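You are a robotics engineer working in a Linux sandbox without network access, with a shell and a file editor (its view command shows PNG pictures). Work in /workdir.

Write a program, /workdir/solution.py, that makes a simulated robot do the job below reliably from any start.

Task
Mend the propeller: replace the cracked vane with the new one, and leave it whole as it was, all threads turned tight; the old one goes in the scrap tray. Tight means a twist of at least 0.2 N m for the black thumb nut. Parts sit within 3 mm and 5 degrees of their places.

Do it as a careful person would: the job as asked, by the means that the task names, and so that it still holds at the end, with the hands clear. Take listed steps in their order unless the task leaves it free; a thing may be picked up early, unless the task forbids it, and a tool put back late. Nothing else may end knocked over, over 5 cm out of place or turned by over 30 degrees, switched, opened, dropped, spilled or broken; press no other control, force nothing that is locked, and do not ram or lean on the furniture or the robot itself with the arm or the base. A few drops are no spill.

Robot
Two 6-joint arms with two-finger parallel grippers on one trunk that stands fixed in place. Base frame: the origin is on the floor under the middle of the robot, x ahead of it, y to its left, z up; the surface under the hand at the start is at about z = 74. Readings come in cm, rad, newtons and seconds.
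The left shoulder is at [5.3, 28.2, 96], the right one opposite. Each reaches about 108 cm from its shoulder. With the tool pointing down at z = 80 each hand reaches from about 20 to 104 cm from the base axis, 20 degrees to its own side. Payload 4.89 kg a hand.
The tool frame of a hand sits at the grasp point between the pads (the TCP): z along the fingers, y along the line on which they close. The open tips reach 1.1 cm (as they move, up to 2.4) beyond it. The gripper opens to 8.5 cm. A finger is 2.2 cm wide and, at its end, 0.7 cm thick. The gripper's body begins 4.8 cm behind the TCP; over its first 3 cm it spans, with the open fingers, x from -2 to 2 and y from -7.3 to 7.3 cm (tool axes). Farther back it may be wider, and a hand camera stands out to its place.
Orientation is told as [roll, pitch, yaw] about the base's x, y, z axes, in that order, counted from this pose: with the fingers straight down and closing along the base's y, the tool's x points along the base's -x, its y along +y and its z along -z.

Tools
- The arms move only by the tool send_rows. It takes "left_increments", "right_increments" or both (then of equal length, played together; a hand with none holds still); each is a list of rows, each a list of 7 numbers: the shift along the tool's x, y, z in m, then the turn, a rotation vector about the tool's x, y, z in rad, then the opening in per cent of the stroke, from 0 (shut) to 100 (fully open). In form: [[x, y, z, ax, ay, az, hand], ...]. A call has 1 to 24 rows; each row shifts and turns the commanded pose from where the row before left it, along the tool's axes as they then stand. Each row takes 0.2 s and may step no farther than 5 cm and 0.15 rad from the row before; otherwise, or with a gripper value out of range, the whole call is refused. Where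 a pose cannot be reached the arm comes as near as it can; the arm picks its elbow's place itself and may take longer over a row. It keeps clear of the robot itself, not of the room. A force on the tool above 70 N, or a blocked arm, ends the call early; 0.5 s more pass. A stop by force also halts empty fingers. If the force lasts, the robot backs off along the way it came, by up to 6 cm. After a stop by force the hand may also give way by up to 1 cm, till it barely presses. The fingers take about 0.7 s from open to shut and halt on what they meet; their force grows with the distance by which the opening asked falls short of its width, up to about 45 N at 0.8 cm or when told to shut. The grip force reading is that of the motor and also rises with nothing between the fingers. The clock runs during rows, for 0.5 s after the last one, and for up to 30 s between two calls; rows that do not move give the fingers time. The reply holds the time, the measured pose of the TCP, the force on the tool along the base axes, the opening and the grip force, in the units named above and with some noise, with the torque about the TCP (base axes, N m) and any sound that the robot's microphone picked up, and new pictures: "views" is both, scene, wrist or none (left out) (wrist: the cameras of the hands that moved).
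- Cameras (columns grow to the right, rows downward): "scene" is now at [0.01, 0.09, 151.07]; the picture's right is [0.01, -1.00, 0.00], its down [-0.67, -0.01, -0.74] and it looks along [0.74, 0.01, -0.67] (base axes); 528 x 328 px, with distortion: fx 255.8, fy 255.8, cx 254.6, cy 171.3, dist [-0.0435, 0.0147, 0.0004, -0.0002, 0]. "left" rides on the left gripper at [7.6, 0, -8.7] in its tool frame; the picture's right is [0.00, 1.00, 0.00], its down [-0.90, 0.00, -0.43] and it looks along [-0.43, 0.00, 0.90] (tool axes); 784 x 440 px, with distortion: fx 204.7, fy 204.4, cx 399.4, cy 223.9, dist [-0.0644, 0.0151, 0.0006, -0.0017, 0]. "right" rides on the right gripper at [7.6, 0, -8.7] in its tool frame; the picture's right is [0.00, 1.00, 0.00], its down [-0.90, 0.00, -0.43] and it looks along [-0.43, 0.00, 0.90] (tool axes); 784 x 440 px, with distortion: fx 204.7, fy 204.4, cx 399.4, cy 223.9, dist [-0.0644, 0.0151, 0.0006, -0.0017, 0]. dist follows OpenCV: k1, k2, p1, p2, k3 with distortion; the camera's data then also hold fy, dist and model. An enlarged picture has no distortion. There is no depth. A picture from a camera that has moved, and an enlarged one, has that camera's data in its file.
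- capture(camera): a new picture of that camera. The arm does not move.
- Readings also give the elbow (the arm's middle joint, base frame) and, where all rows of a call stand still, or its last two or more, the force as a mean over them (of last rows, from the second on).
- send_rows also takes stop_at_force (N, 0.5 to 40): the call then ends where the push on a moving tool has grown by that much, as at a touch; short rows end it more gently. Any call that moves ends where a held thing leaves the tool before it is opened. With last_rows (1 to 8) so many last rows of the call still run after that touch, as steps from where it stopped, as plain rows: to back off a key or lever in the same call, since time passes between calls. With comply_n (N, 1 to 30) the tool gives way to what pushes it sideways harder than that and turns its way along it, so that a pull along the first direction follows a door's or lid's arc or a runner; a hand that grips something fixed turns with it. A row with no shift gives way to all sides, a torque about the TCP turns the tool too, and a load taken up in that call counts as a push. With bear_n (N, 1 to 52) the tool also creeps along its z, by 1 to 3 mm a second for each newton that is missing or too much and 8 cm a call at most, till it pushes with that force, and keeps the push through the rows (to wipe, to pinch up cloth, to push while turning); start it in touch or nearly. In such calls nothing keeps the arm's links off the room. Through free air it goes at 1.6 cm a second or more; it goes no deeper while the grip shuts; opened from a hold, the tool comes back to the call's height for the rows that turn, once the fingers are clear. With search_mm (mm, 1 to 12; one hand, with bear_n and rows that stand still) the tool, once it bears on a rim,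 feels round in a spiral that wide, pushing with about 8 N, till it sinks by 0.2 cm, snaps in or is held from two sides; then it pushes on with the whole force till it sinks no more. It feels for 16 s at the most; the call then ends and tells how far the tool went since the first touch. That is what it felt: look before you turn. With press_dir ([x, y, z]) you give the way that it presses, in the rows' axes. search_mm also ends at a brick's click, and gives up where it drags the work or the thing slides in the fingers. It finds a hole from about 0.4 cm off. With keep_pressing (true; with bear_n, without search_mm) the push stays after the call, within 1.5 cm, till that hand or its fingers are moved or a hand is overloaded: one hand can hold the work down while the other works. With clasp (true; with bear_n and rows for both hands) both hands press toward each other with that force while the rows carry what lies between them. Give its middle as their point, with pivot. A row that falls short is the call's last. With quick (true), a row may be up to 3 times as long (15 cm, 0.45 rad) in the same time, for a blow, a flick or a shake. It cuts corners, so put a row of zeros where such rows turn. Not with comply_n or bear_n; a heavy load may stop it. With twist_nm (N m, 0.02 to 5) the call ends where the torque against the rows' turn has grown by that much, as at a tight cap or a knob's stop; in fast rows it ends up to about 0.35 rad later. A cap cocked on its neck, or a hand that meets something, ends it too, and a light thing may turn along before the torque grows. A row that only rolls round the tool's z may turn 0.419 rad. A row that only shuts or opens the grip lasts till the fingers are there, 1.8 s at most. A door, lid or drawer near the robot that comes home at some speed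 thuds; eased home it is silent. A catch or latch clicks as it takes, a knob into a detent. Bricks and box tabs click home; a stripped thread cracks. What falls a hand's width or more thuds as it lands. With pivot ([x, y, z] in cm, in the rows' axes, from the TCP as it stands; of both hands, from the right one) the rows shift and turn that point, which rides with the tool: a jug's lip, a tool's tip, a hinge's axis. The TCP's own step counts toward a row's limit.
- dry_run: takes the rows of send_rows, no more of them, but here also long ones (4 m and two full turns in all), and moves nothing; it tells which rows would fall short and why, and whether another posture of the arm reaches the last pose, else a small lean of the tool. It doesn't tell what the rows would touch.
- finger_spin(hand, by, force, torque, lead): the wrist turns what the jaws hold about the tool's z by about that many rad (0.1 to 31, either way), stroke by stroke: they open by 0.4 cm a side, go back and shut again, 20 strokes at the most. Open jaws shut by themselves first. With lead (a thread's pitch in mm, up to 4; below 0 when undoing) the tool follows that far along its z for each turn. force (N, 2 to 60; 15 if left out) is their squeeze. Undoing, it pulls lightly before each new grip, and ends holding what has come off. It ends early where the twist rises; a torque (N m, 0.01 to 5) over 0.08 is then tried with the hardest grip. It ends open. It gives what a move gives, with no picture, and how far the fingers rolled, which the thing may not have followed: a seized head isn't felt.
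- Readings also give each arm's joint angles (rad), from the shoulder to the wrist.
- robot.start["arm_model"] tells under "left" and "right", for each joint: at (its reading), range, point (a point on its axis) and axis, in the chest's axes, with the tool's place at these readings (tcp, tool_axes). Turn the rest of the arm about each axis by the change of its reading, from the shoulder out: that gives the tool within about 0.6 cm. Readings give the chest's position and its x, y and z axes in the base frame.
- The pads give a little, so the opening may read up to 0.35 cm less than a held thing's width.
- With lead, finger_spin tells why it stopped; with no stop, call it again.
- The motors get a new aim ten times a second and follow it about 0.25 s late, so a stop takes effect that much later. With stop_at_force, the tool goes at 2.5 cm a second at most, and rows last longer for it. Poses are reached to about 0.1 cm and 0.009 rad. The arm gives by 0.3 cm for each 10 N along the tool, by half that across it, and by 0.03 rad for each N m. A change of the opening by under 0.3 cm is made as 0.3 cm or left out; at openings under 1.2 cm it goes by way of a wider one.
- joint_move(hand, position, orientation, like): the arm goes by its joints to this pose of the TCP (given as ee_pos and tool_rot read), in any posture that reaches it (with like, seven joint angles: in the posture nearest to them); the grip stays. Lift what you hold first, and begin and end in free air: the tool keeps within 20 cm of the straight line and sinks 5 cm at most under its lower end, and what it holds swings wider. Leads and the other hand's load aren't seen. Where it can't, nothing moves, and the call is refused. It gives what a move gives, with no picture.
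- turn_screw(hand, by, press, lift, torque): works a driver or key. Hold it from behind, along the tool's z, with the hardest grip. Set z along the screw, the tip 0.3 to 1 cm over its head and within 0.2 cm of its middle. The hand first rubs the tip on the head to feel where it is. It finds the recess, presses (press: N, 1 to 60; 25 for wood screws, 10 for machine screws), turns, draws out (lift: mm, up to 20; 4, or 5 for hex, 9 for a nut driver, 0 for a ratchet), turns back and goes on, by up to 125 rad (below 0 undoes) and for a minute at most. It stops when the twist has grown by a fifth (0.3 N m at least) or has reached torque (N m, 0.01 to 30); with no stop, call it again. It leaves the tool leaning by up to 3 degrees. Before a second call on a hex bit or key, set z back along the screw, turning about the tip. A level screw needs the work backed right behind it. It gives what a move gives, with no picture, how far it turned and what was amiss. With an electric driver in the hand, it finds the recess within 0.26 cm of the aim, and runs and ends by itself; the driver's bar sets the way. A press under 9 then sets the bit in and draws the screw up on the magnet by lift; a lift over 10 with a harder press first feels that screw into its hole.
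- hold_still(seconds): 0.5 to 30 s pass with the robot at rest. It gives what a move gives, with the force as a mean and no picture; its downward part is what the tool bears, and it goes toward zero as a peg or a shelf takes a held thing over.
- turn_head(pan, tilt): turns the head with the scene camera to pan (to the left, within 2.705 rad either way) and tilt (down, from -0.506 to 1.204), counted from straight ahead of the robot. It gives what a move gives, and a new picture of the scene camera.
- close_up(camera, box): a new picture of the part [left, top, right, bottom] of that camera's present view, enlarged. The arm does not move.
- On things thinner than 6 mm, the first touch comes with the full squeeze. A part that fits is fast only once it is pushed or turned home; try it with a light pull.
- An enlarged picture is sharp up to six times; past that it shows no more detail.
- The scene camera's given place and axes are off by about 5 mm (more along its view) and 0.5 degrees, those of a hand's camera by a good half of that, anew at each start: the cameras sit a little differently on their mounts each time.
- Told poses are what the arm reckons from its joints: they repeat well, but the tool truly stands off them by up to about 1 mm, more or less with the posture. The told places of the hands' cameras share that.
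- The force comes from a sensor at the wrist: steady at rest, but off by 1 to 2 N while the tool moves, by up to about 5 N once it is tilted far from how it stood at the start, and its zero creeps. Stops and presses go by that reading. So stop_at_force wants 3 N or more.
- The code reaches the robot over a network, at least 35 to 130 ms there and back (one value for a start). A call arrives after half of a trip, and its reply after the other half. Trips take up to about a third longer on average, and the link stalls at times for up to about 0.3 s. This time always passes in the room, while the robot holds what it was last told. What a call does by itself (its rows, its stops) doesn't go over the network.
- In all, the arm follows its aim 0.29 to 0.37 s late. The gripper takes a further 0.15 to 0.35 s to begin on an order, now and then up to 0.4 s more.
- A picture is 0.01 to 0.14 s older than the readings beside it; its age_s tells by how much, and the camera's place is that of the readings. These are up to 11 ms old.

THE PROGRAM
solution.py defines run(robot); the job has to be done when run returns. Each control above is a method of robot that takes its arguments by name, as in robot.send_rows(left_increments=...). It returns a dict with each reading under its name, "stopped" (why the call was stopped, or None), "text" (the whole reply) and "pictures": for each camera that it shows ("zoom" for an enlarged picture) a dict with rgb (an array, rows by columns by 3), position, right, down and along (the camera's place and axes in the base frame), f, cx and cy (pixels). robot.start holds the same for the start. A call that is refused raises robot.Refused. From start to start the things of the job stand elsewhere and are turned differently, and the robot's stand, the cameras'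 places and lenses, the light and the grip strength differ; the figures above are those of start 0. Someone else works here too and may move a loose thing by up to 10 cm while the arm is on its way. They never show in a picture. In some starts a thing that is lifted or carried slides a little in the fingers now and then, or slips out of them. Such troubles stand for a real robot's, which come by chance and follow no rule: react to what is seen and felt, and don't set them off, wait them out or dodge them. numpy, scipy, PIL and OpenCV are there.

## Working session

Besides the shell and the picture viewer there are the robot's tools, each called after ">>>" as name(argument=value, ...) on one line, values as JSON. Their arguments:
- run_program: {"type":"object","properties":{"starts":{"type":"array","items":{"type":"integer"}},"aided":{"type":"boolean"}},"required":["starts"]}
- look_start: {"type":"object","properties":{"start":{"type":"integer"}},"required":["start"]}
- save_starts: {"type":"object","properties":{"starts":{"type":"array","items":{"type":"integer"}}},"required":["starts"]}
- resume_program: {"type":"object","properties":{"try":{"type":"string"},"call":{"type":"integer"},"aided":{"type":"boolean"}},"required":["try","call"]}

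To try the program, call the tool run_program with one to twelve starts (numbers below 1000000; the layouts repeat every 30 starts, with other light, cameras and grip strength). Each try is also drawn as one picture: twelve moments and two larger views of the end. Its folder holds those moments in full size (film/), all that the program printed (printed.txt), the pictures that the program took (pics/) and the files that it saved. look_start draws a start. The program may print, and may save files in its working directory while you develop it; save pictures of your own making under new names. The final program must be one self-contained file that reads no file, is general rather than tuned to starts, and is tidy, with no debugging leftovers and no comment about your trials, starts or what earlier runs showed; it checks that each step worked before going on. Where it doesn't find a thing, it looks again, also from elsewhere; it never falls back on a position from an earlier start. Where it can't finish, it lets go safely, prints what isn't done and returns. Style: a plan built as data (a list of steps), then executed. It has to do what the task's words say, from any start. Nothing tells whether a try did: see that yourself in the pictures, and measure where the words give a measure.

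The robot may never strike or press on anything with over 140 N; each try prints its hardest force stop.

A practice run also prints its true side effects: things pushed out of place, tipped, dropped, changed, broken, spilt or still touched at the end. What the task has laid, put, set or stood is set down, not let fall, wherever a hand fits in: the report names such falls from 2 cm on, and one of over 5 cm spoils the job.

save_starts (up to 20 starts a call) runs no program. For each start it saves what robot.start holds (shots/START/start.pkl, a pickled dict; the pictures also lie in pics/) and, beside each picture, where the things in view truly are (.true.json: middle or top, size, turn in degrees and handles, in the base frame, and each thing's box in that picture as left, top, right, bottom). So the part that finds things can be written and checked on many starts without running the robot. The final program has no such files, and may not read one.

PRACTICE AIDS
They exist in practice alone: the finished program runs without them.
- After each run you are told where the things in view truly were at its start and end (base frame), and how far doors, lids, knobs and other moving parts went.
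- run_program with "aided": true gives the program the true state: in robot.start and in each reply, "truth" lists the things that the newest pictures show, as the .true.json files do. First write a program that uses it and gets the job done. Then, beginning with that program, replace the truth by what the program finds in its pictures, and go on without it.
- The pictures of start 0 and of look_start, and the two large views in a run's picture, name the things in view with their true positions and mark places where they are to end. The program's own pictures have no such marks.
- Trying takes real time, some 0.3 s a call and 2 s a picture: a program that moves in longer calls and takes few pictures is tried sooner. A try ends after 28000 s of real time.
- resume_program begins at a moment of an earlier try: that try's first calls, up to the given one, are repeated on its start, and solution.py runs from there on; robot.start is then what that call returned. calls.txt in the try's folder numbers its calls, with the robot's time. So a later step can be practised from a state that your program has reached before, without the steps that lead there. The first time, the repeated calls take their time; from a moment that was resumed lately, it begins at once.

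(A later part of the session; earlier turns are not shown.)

>>> run_program(starts=[252,253,254,255,256,257,258,259,260])

```text
start 252: the program ran to its end; ended at 926 s after 449 calls; force stops 0; side effects: none; picture: runs/039_start252/film.png
truly, at the start (base frame, cm): propeller hub middle [84.2, 5.2, 76.3], turned -59.0 degrees; vane middle [88.8, -2.4, 75.5], turned -59.0 degrees; vane middle [93.0, 5.3, 75.5], turned 1.0 degrees; vane middle [88.5, 12.9, 75.5], turned 61.0 degrees; vane middle [79.7, 12.7, 75.5], turned 121.0 degrees; vane middle [75.4, 5.1, 75.5], turned -179.0 degrees; vane middle [86.3, -35.5, 75.4], turned 0.0 degrees; clamp plate middle [84.2, 5.2, 77.2], turned -59.0 degrees; black thumb nut middle [87.6, 3.3, 78.0], turned -59.0 degrees; black thumb nut middle [84.2, 9.0, 78.0], turned -59.0 degrees; black thumb nut middle [81.0, 3.2, 78.0], turned -59.0 degrees; cracked vane middle [80.0, -2.5, 75.5], turned -119.0 degrees; scrap tray top [83.2, 38.7, 74.4], turned -90.0 degrees; scrap tray middle [83.2, 38.7, 75.7], turned -90.0 degrees
truly, at the end (base frame, cm): propeller hub middle [84.3, 5.6, 76.3], turned -64.0 degrees; vane middle [88.1, -2.3, 75.5], turned -64.0 degrees; vane middle [93.1, 5.0, 75.5], turned -4.0 degrees; vane middle [89.3, 12.9, 75.5], turned 56.0 degrees; vane middle [80.5, 13.6, 75.5], turned 116.0 degrees; vane middle [75.5, 6.0, 75.5], turned 178.0 degrees; vane middle [79.4, -1.7, 75.5], turned -124.0 degrees; clamp plate middle [84.3, 5.7, 77.2], turned -64.0 degrees; black thumb nut middle [87.5, 3.5, 78.0], turned 44.0 degrees; black thumb nut middle [84.6, 9.4, 78.0], turned 54.0 degrees; black thumb nut middle [80.9, 4.0, 78.0], turned 45.0 degrees; cracked vane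 middle [83.1, 39.0, 75.1], turned 1.0 degrees; scrap tray top [83.2, 38.7, 74.4], turned -90.0 degrees; scrap tray middle [83.2, 38.7, 75.7], turned -90.0 degrees
done: find the propeller, the new vane and the tray
done: find the cracked vane
done: check the helping hand's camera
done: check the working hand's camera
done: bring the nuts within reach
done: take off nut 1
done: take off nut 2
done: take off nut 3
done: release the propeller
done: take off the clamp plate
done: put the cracked vane in the scrap tray
done: fit the new vane
done: put the clamp plate back
done: put nut 1 on its stud
done: run nut 1 down
done: put nut 2 on its stud
done: run nut 2 down
done: put nut 3 on its stud
done: run nut 3 down
done: bring the propeller back to its place
nut 1 took 0.37 N m
done: tighten nut 1
nut 2 took 0.34 N m
done: tighten nut 2
nut 3 took 0.36 N m
done: tighten nut 3
nut 1 took 0.39 N m
done: check that nut 1 is still tight
nut 2 took 0.34 N m
done: check that nut 2 is still tight
nut 3 took 0.40 N m
done: check that nut 3 is still tight
done: release the propeller
done: look the propeller over
done: take the hands clear

start 253: the program ran to its end; ended at 994 s after 509 calls; force stops 0; side effects: none; picture: runs/039_start253/film.png
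truly, at the start (base frame, cm): propeller hub middle [91.0, -17.1, 76.3], turned -88.0 degrees; vane middle [91.3, -25.8, 75.5], turned -88.0 degrees; vane middle [98.8, -21.2, 75.5], turned -28.0 degrees; vane middle [98.5, -12.4, 75.5], turned 32.0 degrees; vane middle [90.7, -8.3, 75.5], turned 92.0 degrees; vane middle [83.3, -12.9, 75.5], turned 152.0 degrees; vane middle [86.3, -50.5, 75.4], turned 0.0 degrees; clamp plate middle [91.0, -17.1, 77.2], turned -88.0 degrees; black thumb nut middle [93.0, -20.3, 78.0], turned -88.0 degrees; black thumb nut middle [92.8, -13.7, 78.0], turned -88.0 degrees; black thumb nut middle [87.2, -17.2, 78.0], turned -88.0 degrees; cracked vane middle [83.5, -21.7, 75.5], turned -148.0 degrees; scrap tray top [85.3, 18.5, 74.4], turned -58.0 degrees; scrap tray middle [85.3, 18.5, 75.7], turned -58.0 degrees
truly, at the end (base frame, cm): propeller hub middle [89.0, -17.7, 76.3], turned -102.0 degrees; vane middle [87.1, -26.3, 75.5], turned -103.0 degrees; vane middle [95.5, -23.6, 75.5], turned -43.0 degrees; vane middle [97.4, -15.1, 75.5], turned 17.0 degrees; vane middle [90.9, -9.0, 75.5], turned 77.0 degrees; vane middle [82.3, -12.0, 75.5], turned 140.0 degrees; vane middle [80.5, -20.3, 75.5], turned -163.0 degrees; clamp plate middle [88.9, -17.7, 77.2], turned -101.0 degrees; black thumb nut middle [91.5, -14.8, 78.0], turned 10.0 degrees; black thumb nut middle [85.3, -16.9, 78.0], turned 11.0 degrees; black thumb nut middle [90.2, -21.3, 78.0], turned 5.0 degrees; cracked vane middle [85.4, 18.8, 75.1], turned -145.0 degrees; scrap tray top [85.3, 18.5, 74.4], turned -58.0 degrees
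done: find the propeller, the new vane and the tray
done: find the cracked vane
done: check the helping hand's camera
done: check the working hand's camera
done: bring the nuts within reach
done: take off nut 1
done: take off nut 2
done: take off nut 3
done: release the propeller
done: take off the clamp plate
done: put the cracked vane in the scrap tray
done: fit the new vane
done: put the clamp plate back
done: put nut 1 on its stud
done: run nut 1 down
done: put nut 2 on its stud
done: run nut 2 down
put nut 3 on its stud: the thumb nut slipped out of the fingers
done: put nut 3 on its stud
done: run nut 3 down
done: bring the propeller back to its place
nut 1 took 0.34 N m
done: tighten nut 1
nut 2 took 0.40 N m
done: tighten nut 2
nut 3 took 0.39 N m
done: tighten nut 3
nut 1 took 0.47 N m
done: check that nut 1 is still tight
nut 2 took 0.49 N m
done: check that nut 2 is still tight
nut 3 took 0.44 N m
done: check that nut 3 is still tight
done: release the propeller
done: look the propeller over
done: take the hands clear

start 254: the program ran to its end; ended at 1125 s after 534 calls; force stops 1, the hardest at 70 N; side effects: none; picture: runs/039_start254/film.png
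truly, at the start (base frame, cm): propeller hub middle [80.1, 12.6, 76.3], turned -48.0 degrees; vane middle [86.0, 6.1, 75.5], turned -48.0 degrees; vane middle [88.7, 14.5, 75.5], turned 12.0 degrees; vane middle [82.8, 21.0, 75.5], turned 72.0 degrees; vane middle [74.2, 19.1, 75.5], turned 132.0 degrees; vane middle [71.5, 10.7, 75.5], turned -168.0 degrees; vane middle [81.3, -35.5, 75.4], turned 0.0 degrees; clamp plate middle [80.1, 12.6, 77.2], turned -48.0 degrees; black thumb nut middle [83.7, 11.4, 78.0], turned -48.0 degrees; black thumb nut middle [79.3, 16.3, 78.0], turned -48.0 degrees; black thumb nut middle [77.3, 10.0, 78.0], turned -48.0 degrees; cracked vane middle [77.4, 4.2, 75.5], turned -108.0 degrees; scrap tray top [75.9, 39.0, 74.4], turned -106.0 degrees; scrap tray middle [75.9, 39.0, 75.7], turned -106.0 degrees
truly, at the end (base frame, cm): propeller hub middle [89.7, 45.6, 76.3], turned -72.0 degrees; vane middle [92.4, 37.2, 75.3], turned -72.0 degrees; vane middle [98.3, 43.6, 75.4], turned -14.0 degrees; vane middle [95.6, 52.1, 75.3], turned 48.0 degrees; vane middle [87.0, 54.0, 75.3], turned 108.0 degrees; vane middle [81.1, 47.5, 75.3], turned 168.0 degrees; vane middle [85.9, -8.4, 74.7], turned -140.0 degrees; clamp plate middle [92.0, 64.5, 75.0], turned -16.0 degrees; black thumb nut middle [73.0, -9.0, 75.1], turned 107.0 degrees; cracked vane middle [74.2, 60.1, 75.1], turned 43.0 degrees; scrap tray top [74.1, 59.9, 74.4], turned -50.0 degrees; scrap tray middle [74.1, 59.9, 75.7], turned -50.0 degrees
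done: find the propeller, the new vane and the tray
done: find the cracked vane
done: check the helping hand's camera
done: check the working hand's camera
done: bring the nuts within reach
done: take off nut 1
done: take off nut 2
done: take off nut 3
done: release the propeller
take off the clamp plate: the left arm did not get to [92. 53. 78.]
setting down: the left arm did not get to [92. 53. 81.]
take off the clamp plate: the left arm was stopped in row 5 (left hand): the force on the tool passed its limit at 70 N (the readings are from after the stop); the commanded pose is now the measured one
done: take off the clamp plate
done: put the cracked vane in the scrap tray
fit the new vane: the right arm did not get to [86. 41. 83.]
fit the new vane: the right arm did not get to [86. 41. 83.]
fit the new vane: the new vane slipped out of the fingers
fit the new vane: the right arm did not get to [86. 41. 83.]
fit the new vane: the right arm did not get to [86. 41. 83.]
fit the new vane: the right arm did not get to [86. 41. 83.]
fit the new vane: the right arm did not get to [86. 41. 83.]
fit the new vane: the right arm did not get to [86. 41. 83.]
Not done: fit the new vane; put the clamp plate back; put nut 1 on its stud; run nut 1 down; put nut 2 on its stud; run nut 2 down; put nut 3 on its stud; run nut 3 down; bring the propeller back to its place; tighten nut 1; tighten nut 2; tighten nut 3; check that nut 1 is still tight; check that nut 2 is still tight; check that nut 3 is still tight; release the propeller; look the propeller over; take the hands clear

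start 255: the program ran to its end; ended at 943 s after 458 calls; force stops 0; side effects: none; picture: runs/039_start255/film.png
truly, at the start (base frame, cm): propeller hub middle [78.1, -5.7, 76.3], turned -108.0 degrees; vane middle [75.3, -14.1, 75.5], turned -108.0 degrees; vane middle [83.9, -12.3, 75.5], turned -48.0 degrees; vane middle [86.7, -3.9, 75.5], turned 12.0 degrees; vane middle [80.8, 2.6, 75.5], turned 72.0 degrees; vane middle [72.2, 0.8, 75.5], turned 132.0 degrees; vane middle [81.3, -30.5, 75.4], turned 0.0 degrees; clamp plate middle [78.1, -5.7, 77.2], turned -108.0 degrees; black thumb nut middle [78.9, -9.4, 78.0], turned -108.0 degrees; black thumb nut middle [80.9, -3.2, 78.0], turned -108.0 degrees; black thumb nut middle [74.5, -4.5, 78.0], turned -108.0 degrees; cracked vane middle [69.5, -7.5, 75.5], turned -168.0 degrees; scrap tray top [77.9, 28.4, 74.4], turned -89.0 degrees; scrap tray middle [77.9, 28.4, 75.7], turned -89.0 degrees
truly, at the end (base frame, cm): propeller hub middle [77.5, -5.8, 76.3], turned -118.0 degrees; vane middle [73.4, -13.6, 75.5], turned -118.0 degrees; vane middle [82.2, -13.3, 75.5], turned -58.0 degrees; vane middle [86.4, -5.6, 75.5], turned 1.0 degrees; vane middle [81.8, 1.9, 75.5], turned 60.0 degrees; vane middle [72.7, 1.5, 75.5], turned 124.0 degrees; vane middle [68.7, -6.0, 75.5], turned -179.0 degrees; clamp plate middle [77.5, -5.8, 77.2], turned -117.0 degrees; black thumb nut middle [77.7, -9.6, 78.0], turned -9.0 degrees; black thumb nut middle [80.8, -3.8, 78.0], turned -10.0 degrees; black thumb nut middle [74.2, -4.0, 78.0], turned -8.0 degrees; cracked vane middle [78.1, 28.2, 75.1], turned -154.0 degrees; scrap tray top [77.9, 28.4, 74.4], turned -89.0 degrees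; scrap tray middle [77.9, 28.4, 75.7], turned -89.0 degrees
done: find the propeller, the new vane and the tray
done: find the cracked vane
done: check the helping hand's camera
done: check the working hand's camera
done: bring the nuts within reach
done: take off nut 1
done: take off nut 2
done: take off nut 3
done: release the propeller
done: take off the clamp plate
done: put the cracked vane in the scrap tray
done: fit the new vane
done: put the clamp plate back
done: put nut 1 on its stud
done: run nut 1 down
done: put nut 2 on its stud
done: run nut 2 down
done: put nut 3 on its stud
done: run nut 3 down
done: bring the propeller back to its place
nut 1 took 0.34 N m
done: tighten nut 1
nut 2 took 0.37 N m
done: tighten nut 2
nut 3 took 0.46 N m
done: tighten nut 3
nut 1 took 0.46 N m
done: check that nut 1 is still tight
nut 2 took 0.43 N m
done: check that nut 2 is still tight
nut 3 took 0.33 N m
done: check that nut 3 is still tight
done: release the propeller
done: look the propeller over
done: take the hands clear

start 256: the program ran to its end; ended at 972 s after 467 calls; force stops 0; side effects: none; picture: runs/039_start256/film.png
truly, at the start (base frame, cm): propeller hub middle [83.8, 4.6, 76.3], turned -33.0 degrees; vane middle [91.2, -0.3, 75.5], turned -33.0 degrees; vane middle [91.7, 8.5, 75.5], turned 27.0 degrees; vane middle [84.3, 13.3, 75.5], turned 87.0 degrees; vane middle [76.4, 9.4, 75.5], turned 147.0 degrees; vane middle [75.9, 0.6, 75.5], turned -153.0 degrees; vane middle [81.3, -30.5, 75.4], turned 0.0 degrees; clamp plate middle [83.8, 4.5, 77.2], turned -33.0 degrees; black thumb nut middle [87.6, 4.3, 78.0], turned -33.0 degrees; black thumb nut middle [82.1, 8.0, 78.0], turned -33.0 degrees; black thumb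 nut middle [81.7, 1.4, 78.0], turned -33.0 degrees; cracked vane middle [83.3, -4.2, 75.5], turned -93.0 degrees; scrap tray top [78.4, 37.2, 74.4], turned -65.0 degrees; scrap tray middle [78.4, 37.2, 75.7], turned -65.0 degrees
truly, at the end (base frame, cm): propeller hub middle [84.1, 4.1, 76.3], turned -41.0 degrees; vane middle [90.6, -1.8, 75.5], turned -43.0 degrees; vane middle [92.5, 6.8, 75.5], turned 17.0 degrees; vane middle [86.0, 12.8, 75.5], turned 77.0 degrees; vane middle [77.5, 10.1, 75.5], turned 137.0 degrees; vane middle [75.8, 1.2, 75.5], turned -159.0 degrees; vane middle [82.2, -4.5, 75.5], turned -103.0 degrees; clamp plate middle [84.1, 4.2, 77.2], turned -41.0 degrees; black thumb nut middle [81.6, 1.3, 78.0], turned -19.0 degrees; black thumb nut middle [87.8, 3.4, 78.0], turned 70.0 degrees; black thumb nut middle [82.9, 7.8, 78.0], turned 77.0 degrees; cracked vane middle [78.7, 36.9, 75.1], turned -155.0 degrees; scrap tray top [78.4, 37.2, 74.4], turned -65.0 degrees; scrap tray middle [78.4, 37.2, 75.7], turned -65.0 degrees
done: find the propeller, the new vane and the tray
done: find the cracked vane
done: check the helping hand's camera
done: check the working hand's camera
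done: bring the nuts within reach
done: take off nut 1
done: take off nut 2
done: take off nut 3
done: release the propeller
done: take off the clamp plate
done: put the cracked vane in the scrap tray
done: fit the new vane
done: put the clamp plate back
done: put nut 1 on its stud
done: run nut 1 down
done: put nut 2 on its stud
done: run nut 2 down
done: put nut 3 on its stud
done: run nut 3 down
done: bring the propeller back to its place
nut 1 took 0.41 N m
done: tighten nut 1
nut 2 took 0.38 N m
done: tighten nut 2
nut 3 took 0.40 N m
done: tighten nut 3
nut 1 took 0.40 N m
done: check that nut 1 is still tight
nut 2 took 0.43 N m
done: check that nut 2 is still tight
nut 3 took 0.45 N m
done: check that nut 3 is still tight
done: release the propeller
done: look the propeller over
done: take the hands clear

start 257: the program ran to its end; ended at 892 s after 448 calls; force stops 0; side effects: none; picture: runs/039_start257/film.png
truly, at the start (base frame, cm): propeller hub middle [80.1, -8.9, 76.3], turned -86.0 degrees; vane middle [80.7, -17.7, 75.5], turned -86.0 degrees; vane middle [88.0, -12.8, 75.5], turned -26.0 degrees; vane middle [87.4, -4.0, 75.5], turned 34.0 degrees; vane middle [79.5, -0.2, 75.5], turned 94.0 degrees; vane middle [72.2, -5.1, 75.5], turned 154.0 degrees; vane middle [81.3, -40.5, 75.4], turned 0.0 degrees; clamp plate middle [80.1, -8.9, 77.2], turned -86.0 degrees; black thumb nut middle [82.2, -12.1, 78.0], turned -86.0 degrees; black thumb nut middle [81.8, -5.5, 78.0], turned -86.0 degrees; black thumb nut middle [76.3, -9.2, 78.0], turned -86.0 degrees; cracked vane middle [72.8, -13.9, 75.5], turned -146.0 degrees; scrap tray top [86.8, 32.6, 74.4], turned -95.0 degrees
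truly, at the end (base frame, cm): propeller hub middle [79.6, -9.5, 76.3], turned -91.0 degrees; vane middle [79.5, -18.3, 75.5], turned -90.0 degrees; vane middle [87.2, -13.9, 75.5], turned -30.0 degrees; vane middle [87.3, -5.2, 75.5], turned 29.0 degrees; vane middle [79.7, -0.7, 75.5], turned 89.0 degrees; vane middle [72.0, -5.2, 75.5], turned 152.0 degrees; vane middle [71.9, -13.8, 75.5], turned -151.0 degrees; clamp plate middle [79.5, -9.5, 77.2], turned -91.0 degrees; black thumb nut middle [81.5, -12.8, 78.0], turned 13.0 degrees; black thumb nut middle [75.8, -9.4, 78.0], turned 15.0 degrees; black thumb nut middle [81.6, -6.2, 78.0], turned 14.0 degrees; cracked vane middle [86.5, 32.7, 75.1], turned -1.0 degrees; scrap tray top [86.8, 32.6, 74.4], turned -95.0 degrees; scrap tray middle [86.8, 32.6, 75.7], turned -95.0 degrees
done: find the propeller, the new vane and the tray
done: find the cracked vane
done: check the helping hand's camera
done: check the working hand's camera
done: bring the nuts within reach
done: take off nut 1
done: take off nut 2
done: take off nut 3
done: release the propeller
done: take off the clamp plate
done: put the cracked vane in the scrap tray
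done: fit the new vane
done: put the clamp plate back
done: put nut 1 on its stud
done: run nut 1 down
done: put nut 2 on its stud
done: run nut 2 down
done: put nut 3 on its stud
done: run nut 3 down
done: bring the propeller back to its place
nut 1 took 0.38 N m
done: tighten nut 1
nut 2 took 0.39 N m
done: tighten nut 2
nut 3 took 0.39 N m
done: tighten nut 3
nut 1 took 0.43 N m
done: check that nut 1 is still tight
nut 2 took 0.43 N m
done: check that nut 2 is still tight
nut 3 took 0.47 N m
done: check that nut 3 is still tight
done: release the propeller
done: look the propeller over
done: take the hands clear

start 258: the program ran to its end; ended at 1055 s after 489 calls; force stops 0; side effects: none; picture: runs/039_start258/film.png
truly, at the start (base frame, cm): propeller hub middle [81.1, 0.9, 76.3], turned -63.0 degrees; vane middle [85.1, -7.0, 75.5], turned -63.0 degrees; vane middle [89.9, 0.4, 75.5], turned -3.0 degrees; vane middle [85.9, 8.2, 75.5], turned 57.0 degrees; vane middle [77.1, 8.7, 75.5], turned 117.0 degrees; vane middle [72.3, 1.4, 75.5], turned 177.0 degrees; vane middle [81.3, -40.5, 75.4], turned 0.0 degrees; clamp plate middle [81.1, 0.9, 77.2], turned -63.0 degrees; black thumb nut middle [84.3, -1.2, 78.0], turned -63.0 degrees; black thumb nut middle [81.3, 4.7, 78.0], turned -63.0 degrees; black thumb nut middle [77.7, -0.8, 78.0], turned -63.0 degrees; cracked vane middle [76.3, -6.5, 75.5], turned -123.0 degrees; scrap tray top [82.0, 30.6, 74.4], turned -55.0 degrees; scrap tray middle [82.0, 30.6, 75.7], turned -55.0 degrees
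truly, at the end (base frame, cm): propeller hub middle [80.6, 0.4, 76.3], turned -69.0 degrees; vane middle [83.6, -7.9, 75.5], turned -70.0 degrees; vane middle [89.3, -1.1, 75.5], turned -10.0 degrees; vane middle [86.2, 7.2, 75.5], turned 49.0 degrees; vane middle [77.4, 8.7, 75.5], turned 111.0 degrees; vane middle [71.8, 1.6, 75.5], turned 173.0 degrees; vane middle [74.9, -6.4, 75.5], turned -130.0 degrees; clamp plate middle [80.5, 0.4, 77.2], turned -70.0 degrees; black thumb nut middle [77.0, -0.9, 78.0], turned 36.0 degrees; black thumb nut middle [83.5, -2.0, 78.0], turned -132.0 degrees; black thumb nut middle [81.2, 4.2, 78.0], turned 35.0 degrees; cracked vane middle [82.0, 30.6, 75.1], turned -146.0 degrees; scrap tray top [82.0, 30.6, 74.4], turned -55.0 degrees; scrap tray middle [82.0, 30.6, 75.7], turned -55.0 degrees
done: find the propeller, the new vane and the tray
done: find the cracked vane
done: check the helping hand's camera
done: check the working hand's camera
done: bring the nuts within reach
done: take off nut 1
done: take off nut 2
done: take off nut 3
done: release the propeller
done: take off the clamp plate
done: put the cracked vane in the scrap tray
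done: fit the new vane
done: put the clamp plate back
done: put nut 1 on its stud
done: run nut 1 down
done: put nut 2 on its stud
done: run nut 2 down
done: put nut 3 on its stud
done: run nut 3 down
done: bring the propeller back to its place
nut 1 took 0.37 N m
done: tighten nut 1
nut 2 took 0.43 N m
done: tighten nut 2
nut 3 took 0.36 N m
done: tighten nut 3
nut 1 took 0.44 N m
done: check that nut 1 is still tight
nut 2 took 0.44 N m
done: check that nut 2 is still tight
nut 3 took 0.41 N m
done: check that nut 3 is still tight
done: release the propeller
done: look the propeller over
done: take the hands clear

start 259: the program ran to its end; ended at 1038 s after 515 calls; force stops 0; side effects: none; picture: runs/039_start259/film.png
truly, at the start (base frame, cm): propeller hub middle [77.3, 7.1, 76.3], turned -148.0 degrees; vane middle [69.8, 2.4, 75.5], turned -148.0 degrees; vane middle [77.6, -1.7, 75.5], turned -88.0 degrees; vane middle [85.1, 3.0, 75.5], turned -28.0 degrees; vane middle [84.7, 11.8, 75.5], turned 32.0 degrees; vane middle [76.9, 15.9, 75.5], turned 92.0 degrees; vane middle [81.3, -40.5, 75.4], turned 0.0 degrees; clamp plate middle [77.3, 7.1, 77.2], turned -148.0 degrees; black thumb nut middle [75.5, 3.7, 78.0], turned -148.0 degrees; black thumb nut middle [81.1, 7.2, 78.0], turned -148.0 degrees; black thumb nut middle [75.3, 10.3, 78.0], turned -148.0 degrees; cracked vane middle [69.5, 11.2, 75.5], turned 152.0 degrees; scrap tray top [75.3, 34.9, 74.4], turned -63.0 degrees; scrap tray middle [75.3, 34.9, 75.7], turned -63.0 degrees
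truly, at the end (base frame, cm): propeller hub middle [77.7, 7.0, 76.3], turned -153.0 degrees; vane middle [70.0, 2.8, 75.5], turned -151.0 degrees; vane middle [77.2, -1.9, 75.5], turned -93.0 degrees; vane middle [85.2, 2.2, 75.5], turned -33.0 degrees; vane middle [85.6, 11.0, 75.5], turned 27.0 degrees; vane middle [78.2, 15.9, 75.5], turned 87.0 degrees; vane middle [70.4, 11.8, 75.5], turned 147.0 degrees; clamp plate middle [77.6, 7.0, 77.2], turned -153.0 degrees; black thumb nut middle [81.5, 6.8, 78.0], turned -19.0 degrees; black thumb nut middle [76.0, 10.4, 78.0], turned -36.0 degrees; black thumb nut middle [75.6, 3.8, 78.0], turned -47.0 degrees; cracked vane middle [75.4, 35.2, 75.1], turned 24.0 degrees; scrap tray top [75.3, 34.9, 74.4], turned -63.0 degrees; scrap tray middle [75.3, 34.9, 75.7], turned -63.0 degrees
done: find the propeller, the new vane and the tray
done: find the cracked vane
done: check the helping hand's camera
done: check the working hand's camera
done: bring the nuts within reach
done: take off nut 1
done: take off nut 2
take off nut 3: the thumb nut slipped out of the fingers
done: take off nut 3
done: release the propeller
take off the clamp plate: the clamp plate slipped out of the fingers
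done: take off the clamp plate
done: put the cracked vane in the scrap tray
done: fit the new vane
done: put the clamp plate back
done: put nut 1 on its stud
done: run nut 1 down
done: put nut 2 on its stud
done: run nut 2 down
done: put nut 3 on its stud
done: run nut 3 down
done: bring the propeller back to its place
nut 1 took 0.34 N m
done: tighten nut 1
nut 2 took 0.35 N m
done: tighten nut 2
nut 3 took 0.34 N m
done: tighten nut 3
nut 1 took 0.38 N m
done: check that nut 1 is still tight
nut 2 took 0.34 N m
done: check that nut 2 is still tight
nut 3 took 0.45 N m
done: check that nut 3 is still tight
done: release the propeller
done: look the propeller over
done: take the hands clear

start 260: the program ran to its end; ended at 935 s after 454 calls; force stops 0; side effects: none; picture: runs/039_start260/film.png
truly, at the start (base frame, cm): propeller hub middle [79.9, 0.7, 76.3], turned -137.0 degrees; vane middle [73.4, -5.3, 75.5], turned -137.0 degrees; vane middle [81.8, -7.9, 75.5], turned -77.0 degrees; vane middle [88.3, -1.9, 75.5], turned -17.0 degrees; vane middle [86.3, 6.6, 75.5], turned 43.0 degrees; vane middle [77.9, 9.2, 75.5], turned 103.0 degrees; vane middle [81.3, -40.5, 75.4], turned 0.0 degrees; clamp plate middle [79.9, 0.7, 77.2], turned -137.0 degrees; black thumb nut middle [78.7, -3.0, 78.0], turned -137.0 degrees; black thumb nut middle [83.6, 1.5, 78.0], turned -137.0 degrees; black thumb nut middle [77.3, 3.4, 78.0], turned -137.0 degrees; cracked vane middle [71.5, 3.3, 75.5], turned 163.0 degrees; scrap tray top [76.6, 33.3, 74.4], turned -97.0 degrees; scrap tray middle [76.6, 33.3, 75.7], turned -97.0 degrees
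truly, at the end (base frame, cm): propeller hub middle [79.7, 0.7, 76.3], turned -141.0 degrees; vane middle [73.0, -5.0, 75.5], turned -139.0 degrees; vane middle [81.1, -8.0, 75.5], turned -80.0 degrees; vane middle [87.9, -2.5, 75.5], turned -21.0 degrees; vane middle [86.5, 6.2, 75.5], turned 39.0 degrees; vane middle [78.4, 9.4, 75.5], turned 99.0 degrees; vane middle [71.5, 3.9, 75.5], turned 158.0 degrees; clamp plate middle [79.7, 0.7, 77.2], turned -142.0 degrees; black thumb nut middle [83.4, 1.3, 78.0], turned -34.0 degrees; black thumb nut middle [78.3, -2.9, 78.0], turned -38.0 degrees; black thumb nut middle [77.3, 3.6, 78.0], turned -30.0 degrees; cracked vane middle [76.5, 33.5, 75.1], turned -4.0 degrees; scrap tray top [76.6, 33.3, 74.4], turned -97.0 degrees; scrap tray middle [76.6, 33.3, 75.7], turned -97.0 degrees
done: find the propeller, the new vane and the tray
done: find the cracked vane
done: check the helping hand's camera
done: check the working hand's camera
done: bring the nuts within reach
done: take off nut 1
done: take off nut 2
done: take off nut 3
done: release the propeller
done: take off the clamp plate
done: put the cracked vane in the scrap tray
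done: fit the new vane
done: put the clamp plate back
done: put nut 1 on its stud
done: run nut 1 down
done: put nut 2 on its stud
done: run nut 2 down
done: put nut 3 on its stud
done: run nut 3 down
done: bring the propeller back to its place
nut 1 took 0.39 N m
done: tighten nut 1
nut 2 took 0.38 N m
done: tighten nut 2
nut 3 took 0.40 N m
done: tighten nut 3
nut 1 took 0.46 N m
done: check that nut 1 is still tight
nut 2 took 0.39 N m
done: check that nut 2 is still tight
nut 3 took 0.38 N m
done: check that nut 3 is still tight
done: release the propeller
done: look the propeller over
done: take the hands clear
```

View /workdir/runs/039_start254/film.png

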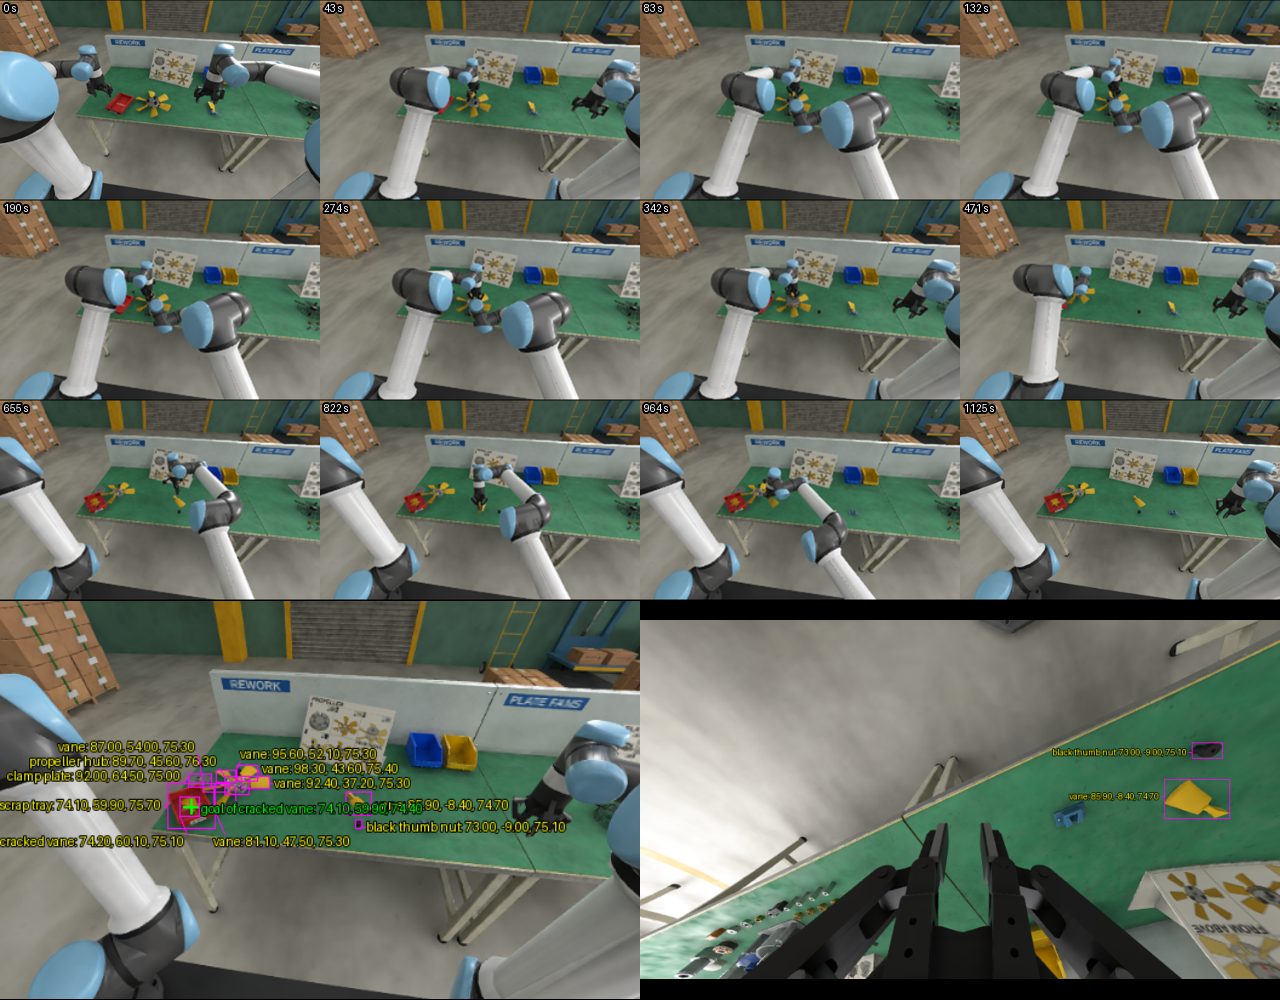

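```bash
cd /workdir && ls runs/039_start254 runs/039_start254/film; ls runs/039_start254/pics | wc -l; sed -n 1,12p runs/039_start254/calls.txt | cut -c1-250; wc -l src/*.py
```

```text
runs/039_start254:
calls.txt
film
film.png
pics
printed.txt
solution.py

runs/039_start254/film:
00_0s.png
01_43s.png
02_83s.png
03_132s.png
04_190s.png
05_274s.png
06_342s.png
07_471s.png
08_655s.png
09_822s.png
10_964s.png
11_1125s.png
268
1 2.0 s send_rows
2 4.5 s send_rows
3 4.5 s capture
4 4.6 s capture
5 11.7 s send_rows
6 13.5 s send_rows
7 13.6 s close_up
8 14.9 s send_rows
9 15.0 s close_up
10 15.0 s close_up
11 15.1 s close_up
12 15.2 s close_up
   268 src/a_base.py
   338 src/b_vision.py
   284 src/c_arm.py
   328 src/d_things.py
  1064 src/e_job.py
  2282 total
```

```bash
cd /workdir && awk '$2>=325 && $2<=480' runs/039_start254/calls.txt | tr '\n' ';' | cut -c1-4000; echo; ls runs/039_start254/pics | grep png | tr '\n' ' ' | cut -c1-2500
```

```text
133 325.5 s send_rows;134 327.2 s send_rows;135 329.2 s send_rows;136 329.2 s close_up;137 332.8 s send_rows;138 332.9 s close_up;139 334.7 s hold_still;140 335.7 s send_rows;141 337.4 s send_rows;142 339.0 s send_rows;143 341.6 s send_rows;144 342.8 s hold_still;145 342.8 s capture;146 348.5 s send_rows;147 350.5 s send_rows;148 352.2 s send_rows;149 353.4 s send_rows;150 353.4 s capture;151 355.5 s send_rows;152 356.7 s send_rows;153 358.3 s send_rows;154 359.7 s send_rows;155 361.3 s send_rows;156 362.6 s send_rows;157 366.2 s send_rows;158 366.3 s close_up;159 369.9 s send_rows;160 370.0 s close_up;161 373.7 s send_rows;162 373.7 s close_up;163 380.8 s send_rows;164 382.3 s send_rows;165 382.3 s close_up;166 385.6 s send_rows;167 385.6 s close_up;168 388.9 s send_rows;169 389.0 s close_up;170 394.1 s send_rows;171 395.7 s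 send_rows;172 396.9 s hold_still;173 401.9 s send_rows;174 403.3 s send_rows;175 404.6 s send_rows;176 405.7 s hold_still;177 407.5 s send_rows;178 407.6 s capture;179 409.4 s send_rows;180 410.4 s send_rows;181 412.1 s send_rows;182 412.2 s capture;183 415.4 s send_rows;184 416.9 s send_rows;185 419.9 s send_rows;186 421.5 s send_rows;187 423.2 s send_rows;188 424.4 s send_rows;189 426.5 s send_rows;190 426.5 s close_up;191 430.6 s send_rows;192 430.7 s close_up;193 434.9 s send_rows;194 434.9 s close_up;195 438.9 s send_rows;196 440.4 s send_rows;197 440.4 s close_up;198 444.1 s send_rows;199 444.1 s close_up;200 447.8 s send_rows;201 447.8 s close_up;202 454.0 s send_rows;203 454.1 s close_up;204 454.2 s capture;205 455.4 s send_rows;206 459.5 s send_rows;207 459.5 s capture;208 461.2 s send_rows;209 461.3 s capture;210 463.8 s send_rows;211 463.9 s capture;212 468.8 s send_rows;213 468.9 s close_up;214 470.1 s send_rows;215 470.2 s close_up;216 471.5 s send_rows;217 472.5 s send_rows;218 473.5 s send_rows;219 474.5 s send_rows;220 478.0 s send_rows;221 479.6 s send_rows;

000_left.png 000_right.png 000_scene.png 003_right.png 004_left.png 008_zoom.png 010_zoom.png 011_zoom.png 012_zoom.png 013_zoom.png 014_zoom.png 015_zoom.png 019_zoom.png 022_zoom.png 024_zoom.png 027_zoom.png 032_zoom.png 035_zoom.png 037_zoom.png 040_zoom.png 044_zoom.png 050_zoom.png 051_zoom.png 078_left.png 088_zoom.png 092_zoom.png 093_zoom.png 118_left.png 127_zoom.png 131_zoom.png 132_zoom.png 156_left.png 169_zoom.png 171_zoom.png 179_left.png 184_left.png 193_zoom.png 195_zoom.png 197_zoom.png 201_zoom.png 203_zoom.png 205_zoom.png 215_left.png 219_left.png 228_zoom.png 230_zoom.png 232_zoom.png 235_zoom.png 237_zoom.png 240_zoom.png 242_zoom.png 243_left.png 246_left.png 248_left.png 250_left.png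 252_zoom.png 254_zoom.png 264_zoom.png 267_zoom.png 269_zoom.png 278_zoom.png 279_left.png 283_zoom.png 294_zoom.png 299_right.png 309_zoom.png 311_zoom.png 313_zoom.png 316_zoom.png 318_zoom.png 321_zoom.png 325_zoom.png 331_zoom.png 335_right.png 345_zoom.png 347_zoom.png 349_zoom.png 352_zoom.png 354_zoom.png 356_zoom.png 361_zoom.png 367_zoom.png 377_zoom.png 379_zoom.png 381_zoom.png 384_zoom.png 386_zoom.png 388_zoom.png 398_left.png 410_zoom.png 412_zoom.png 414_zoom.png 418_zoom.png 420_zoom.png 422_zoom.png 427_zoom.png 433_zoom.png 438_right.png 447_zoom.png 449_zoom.png 451_zoom.png 454_zoom.png 456_zoom.png 458_zoom.png 463_zoom.png 469_zoom.png 473_right.png 483_zoom.png 485_zoom.png 487_zoom.png 490_zoom.png 492_zoom.png 494_zoom.png 498_zoom.png 504_zoom.png 509_right.png 519_zoom.png 521_zoom.png 523_zoom.png 526_zoom.png 528_zoom.png 530_zoom.png 534_zoom.png 541_zoom.png 545_right.png 554_zoom.png 556_zoom.png 558_zoom.png 561_zoom.png 563_zoom.png 566_zoom.png 570_zoom.png 576_zoom.png 580_right.png 
```

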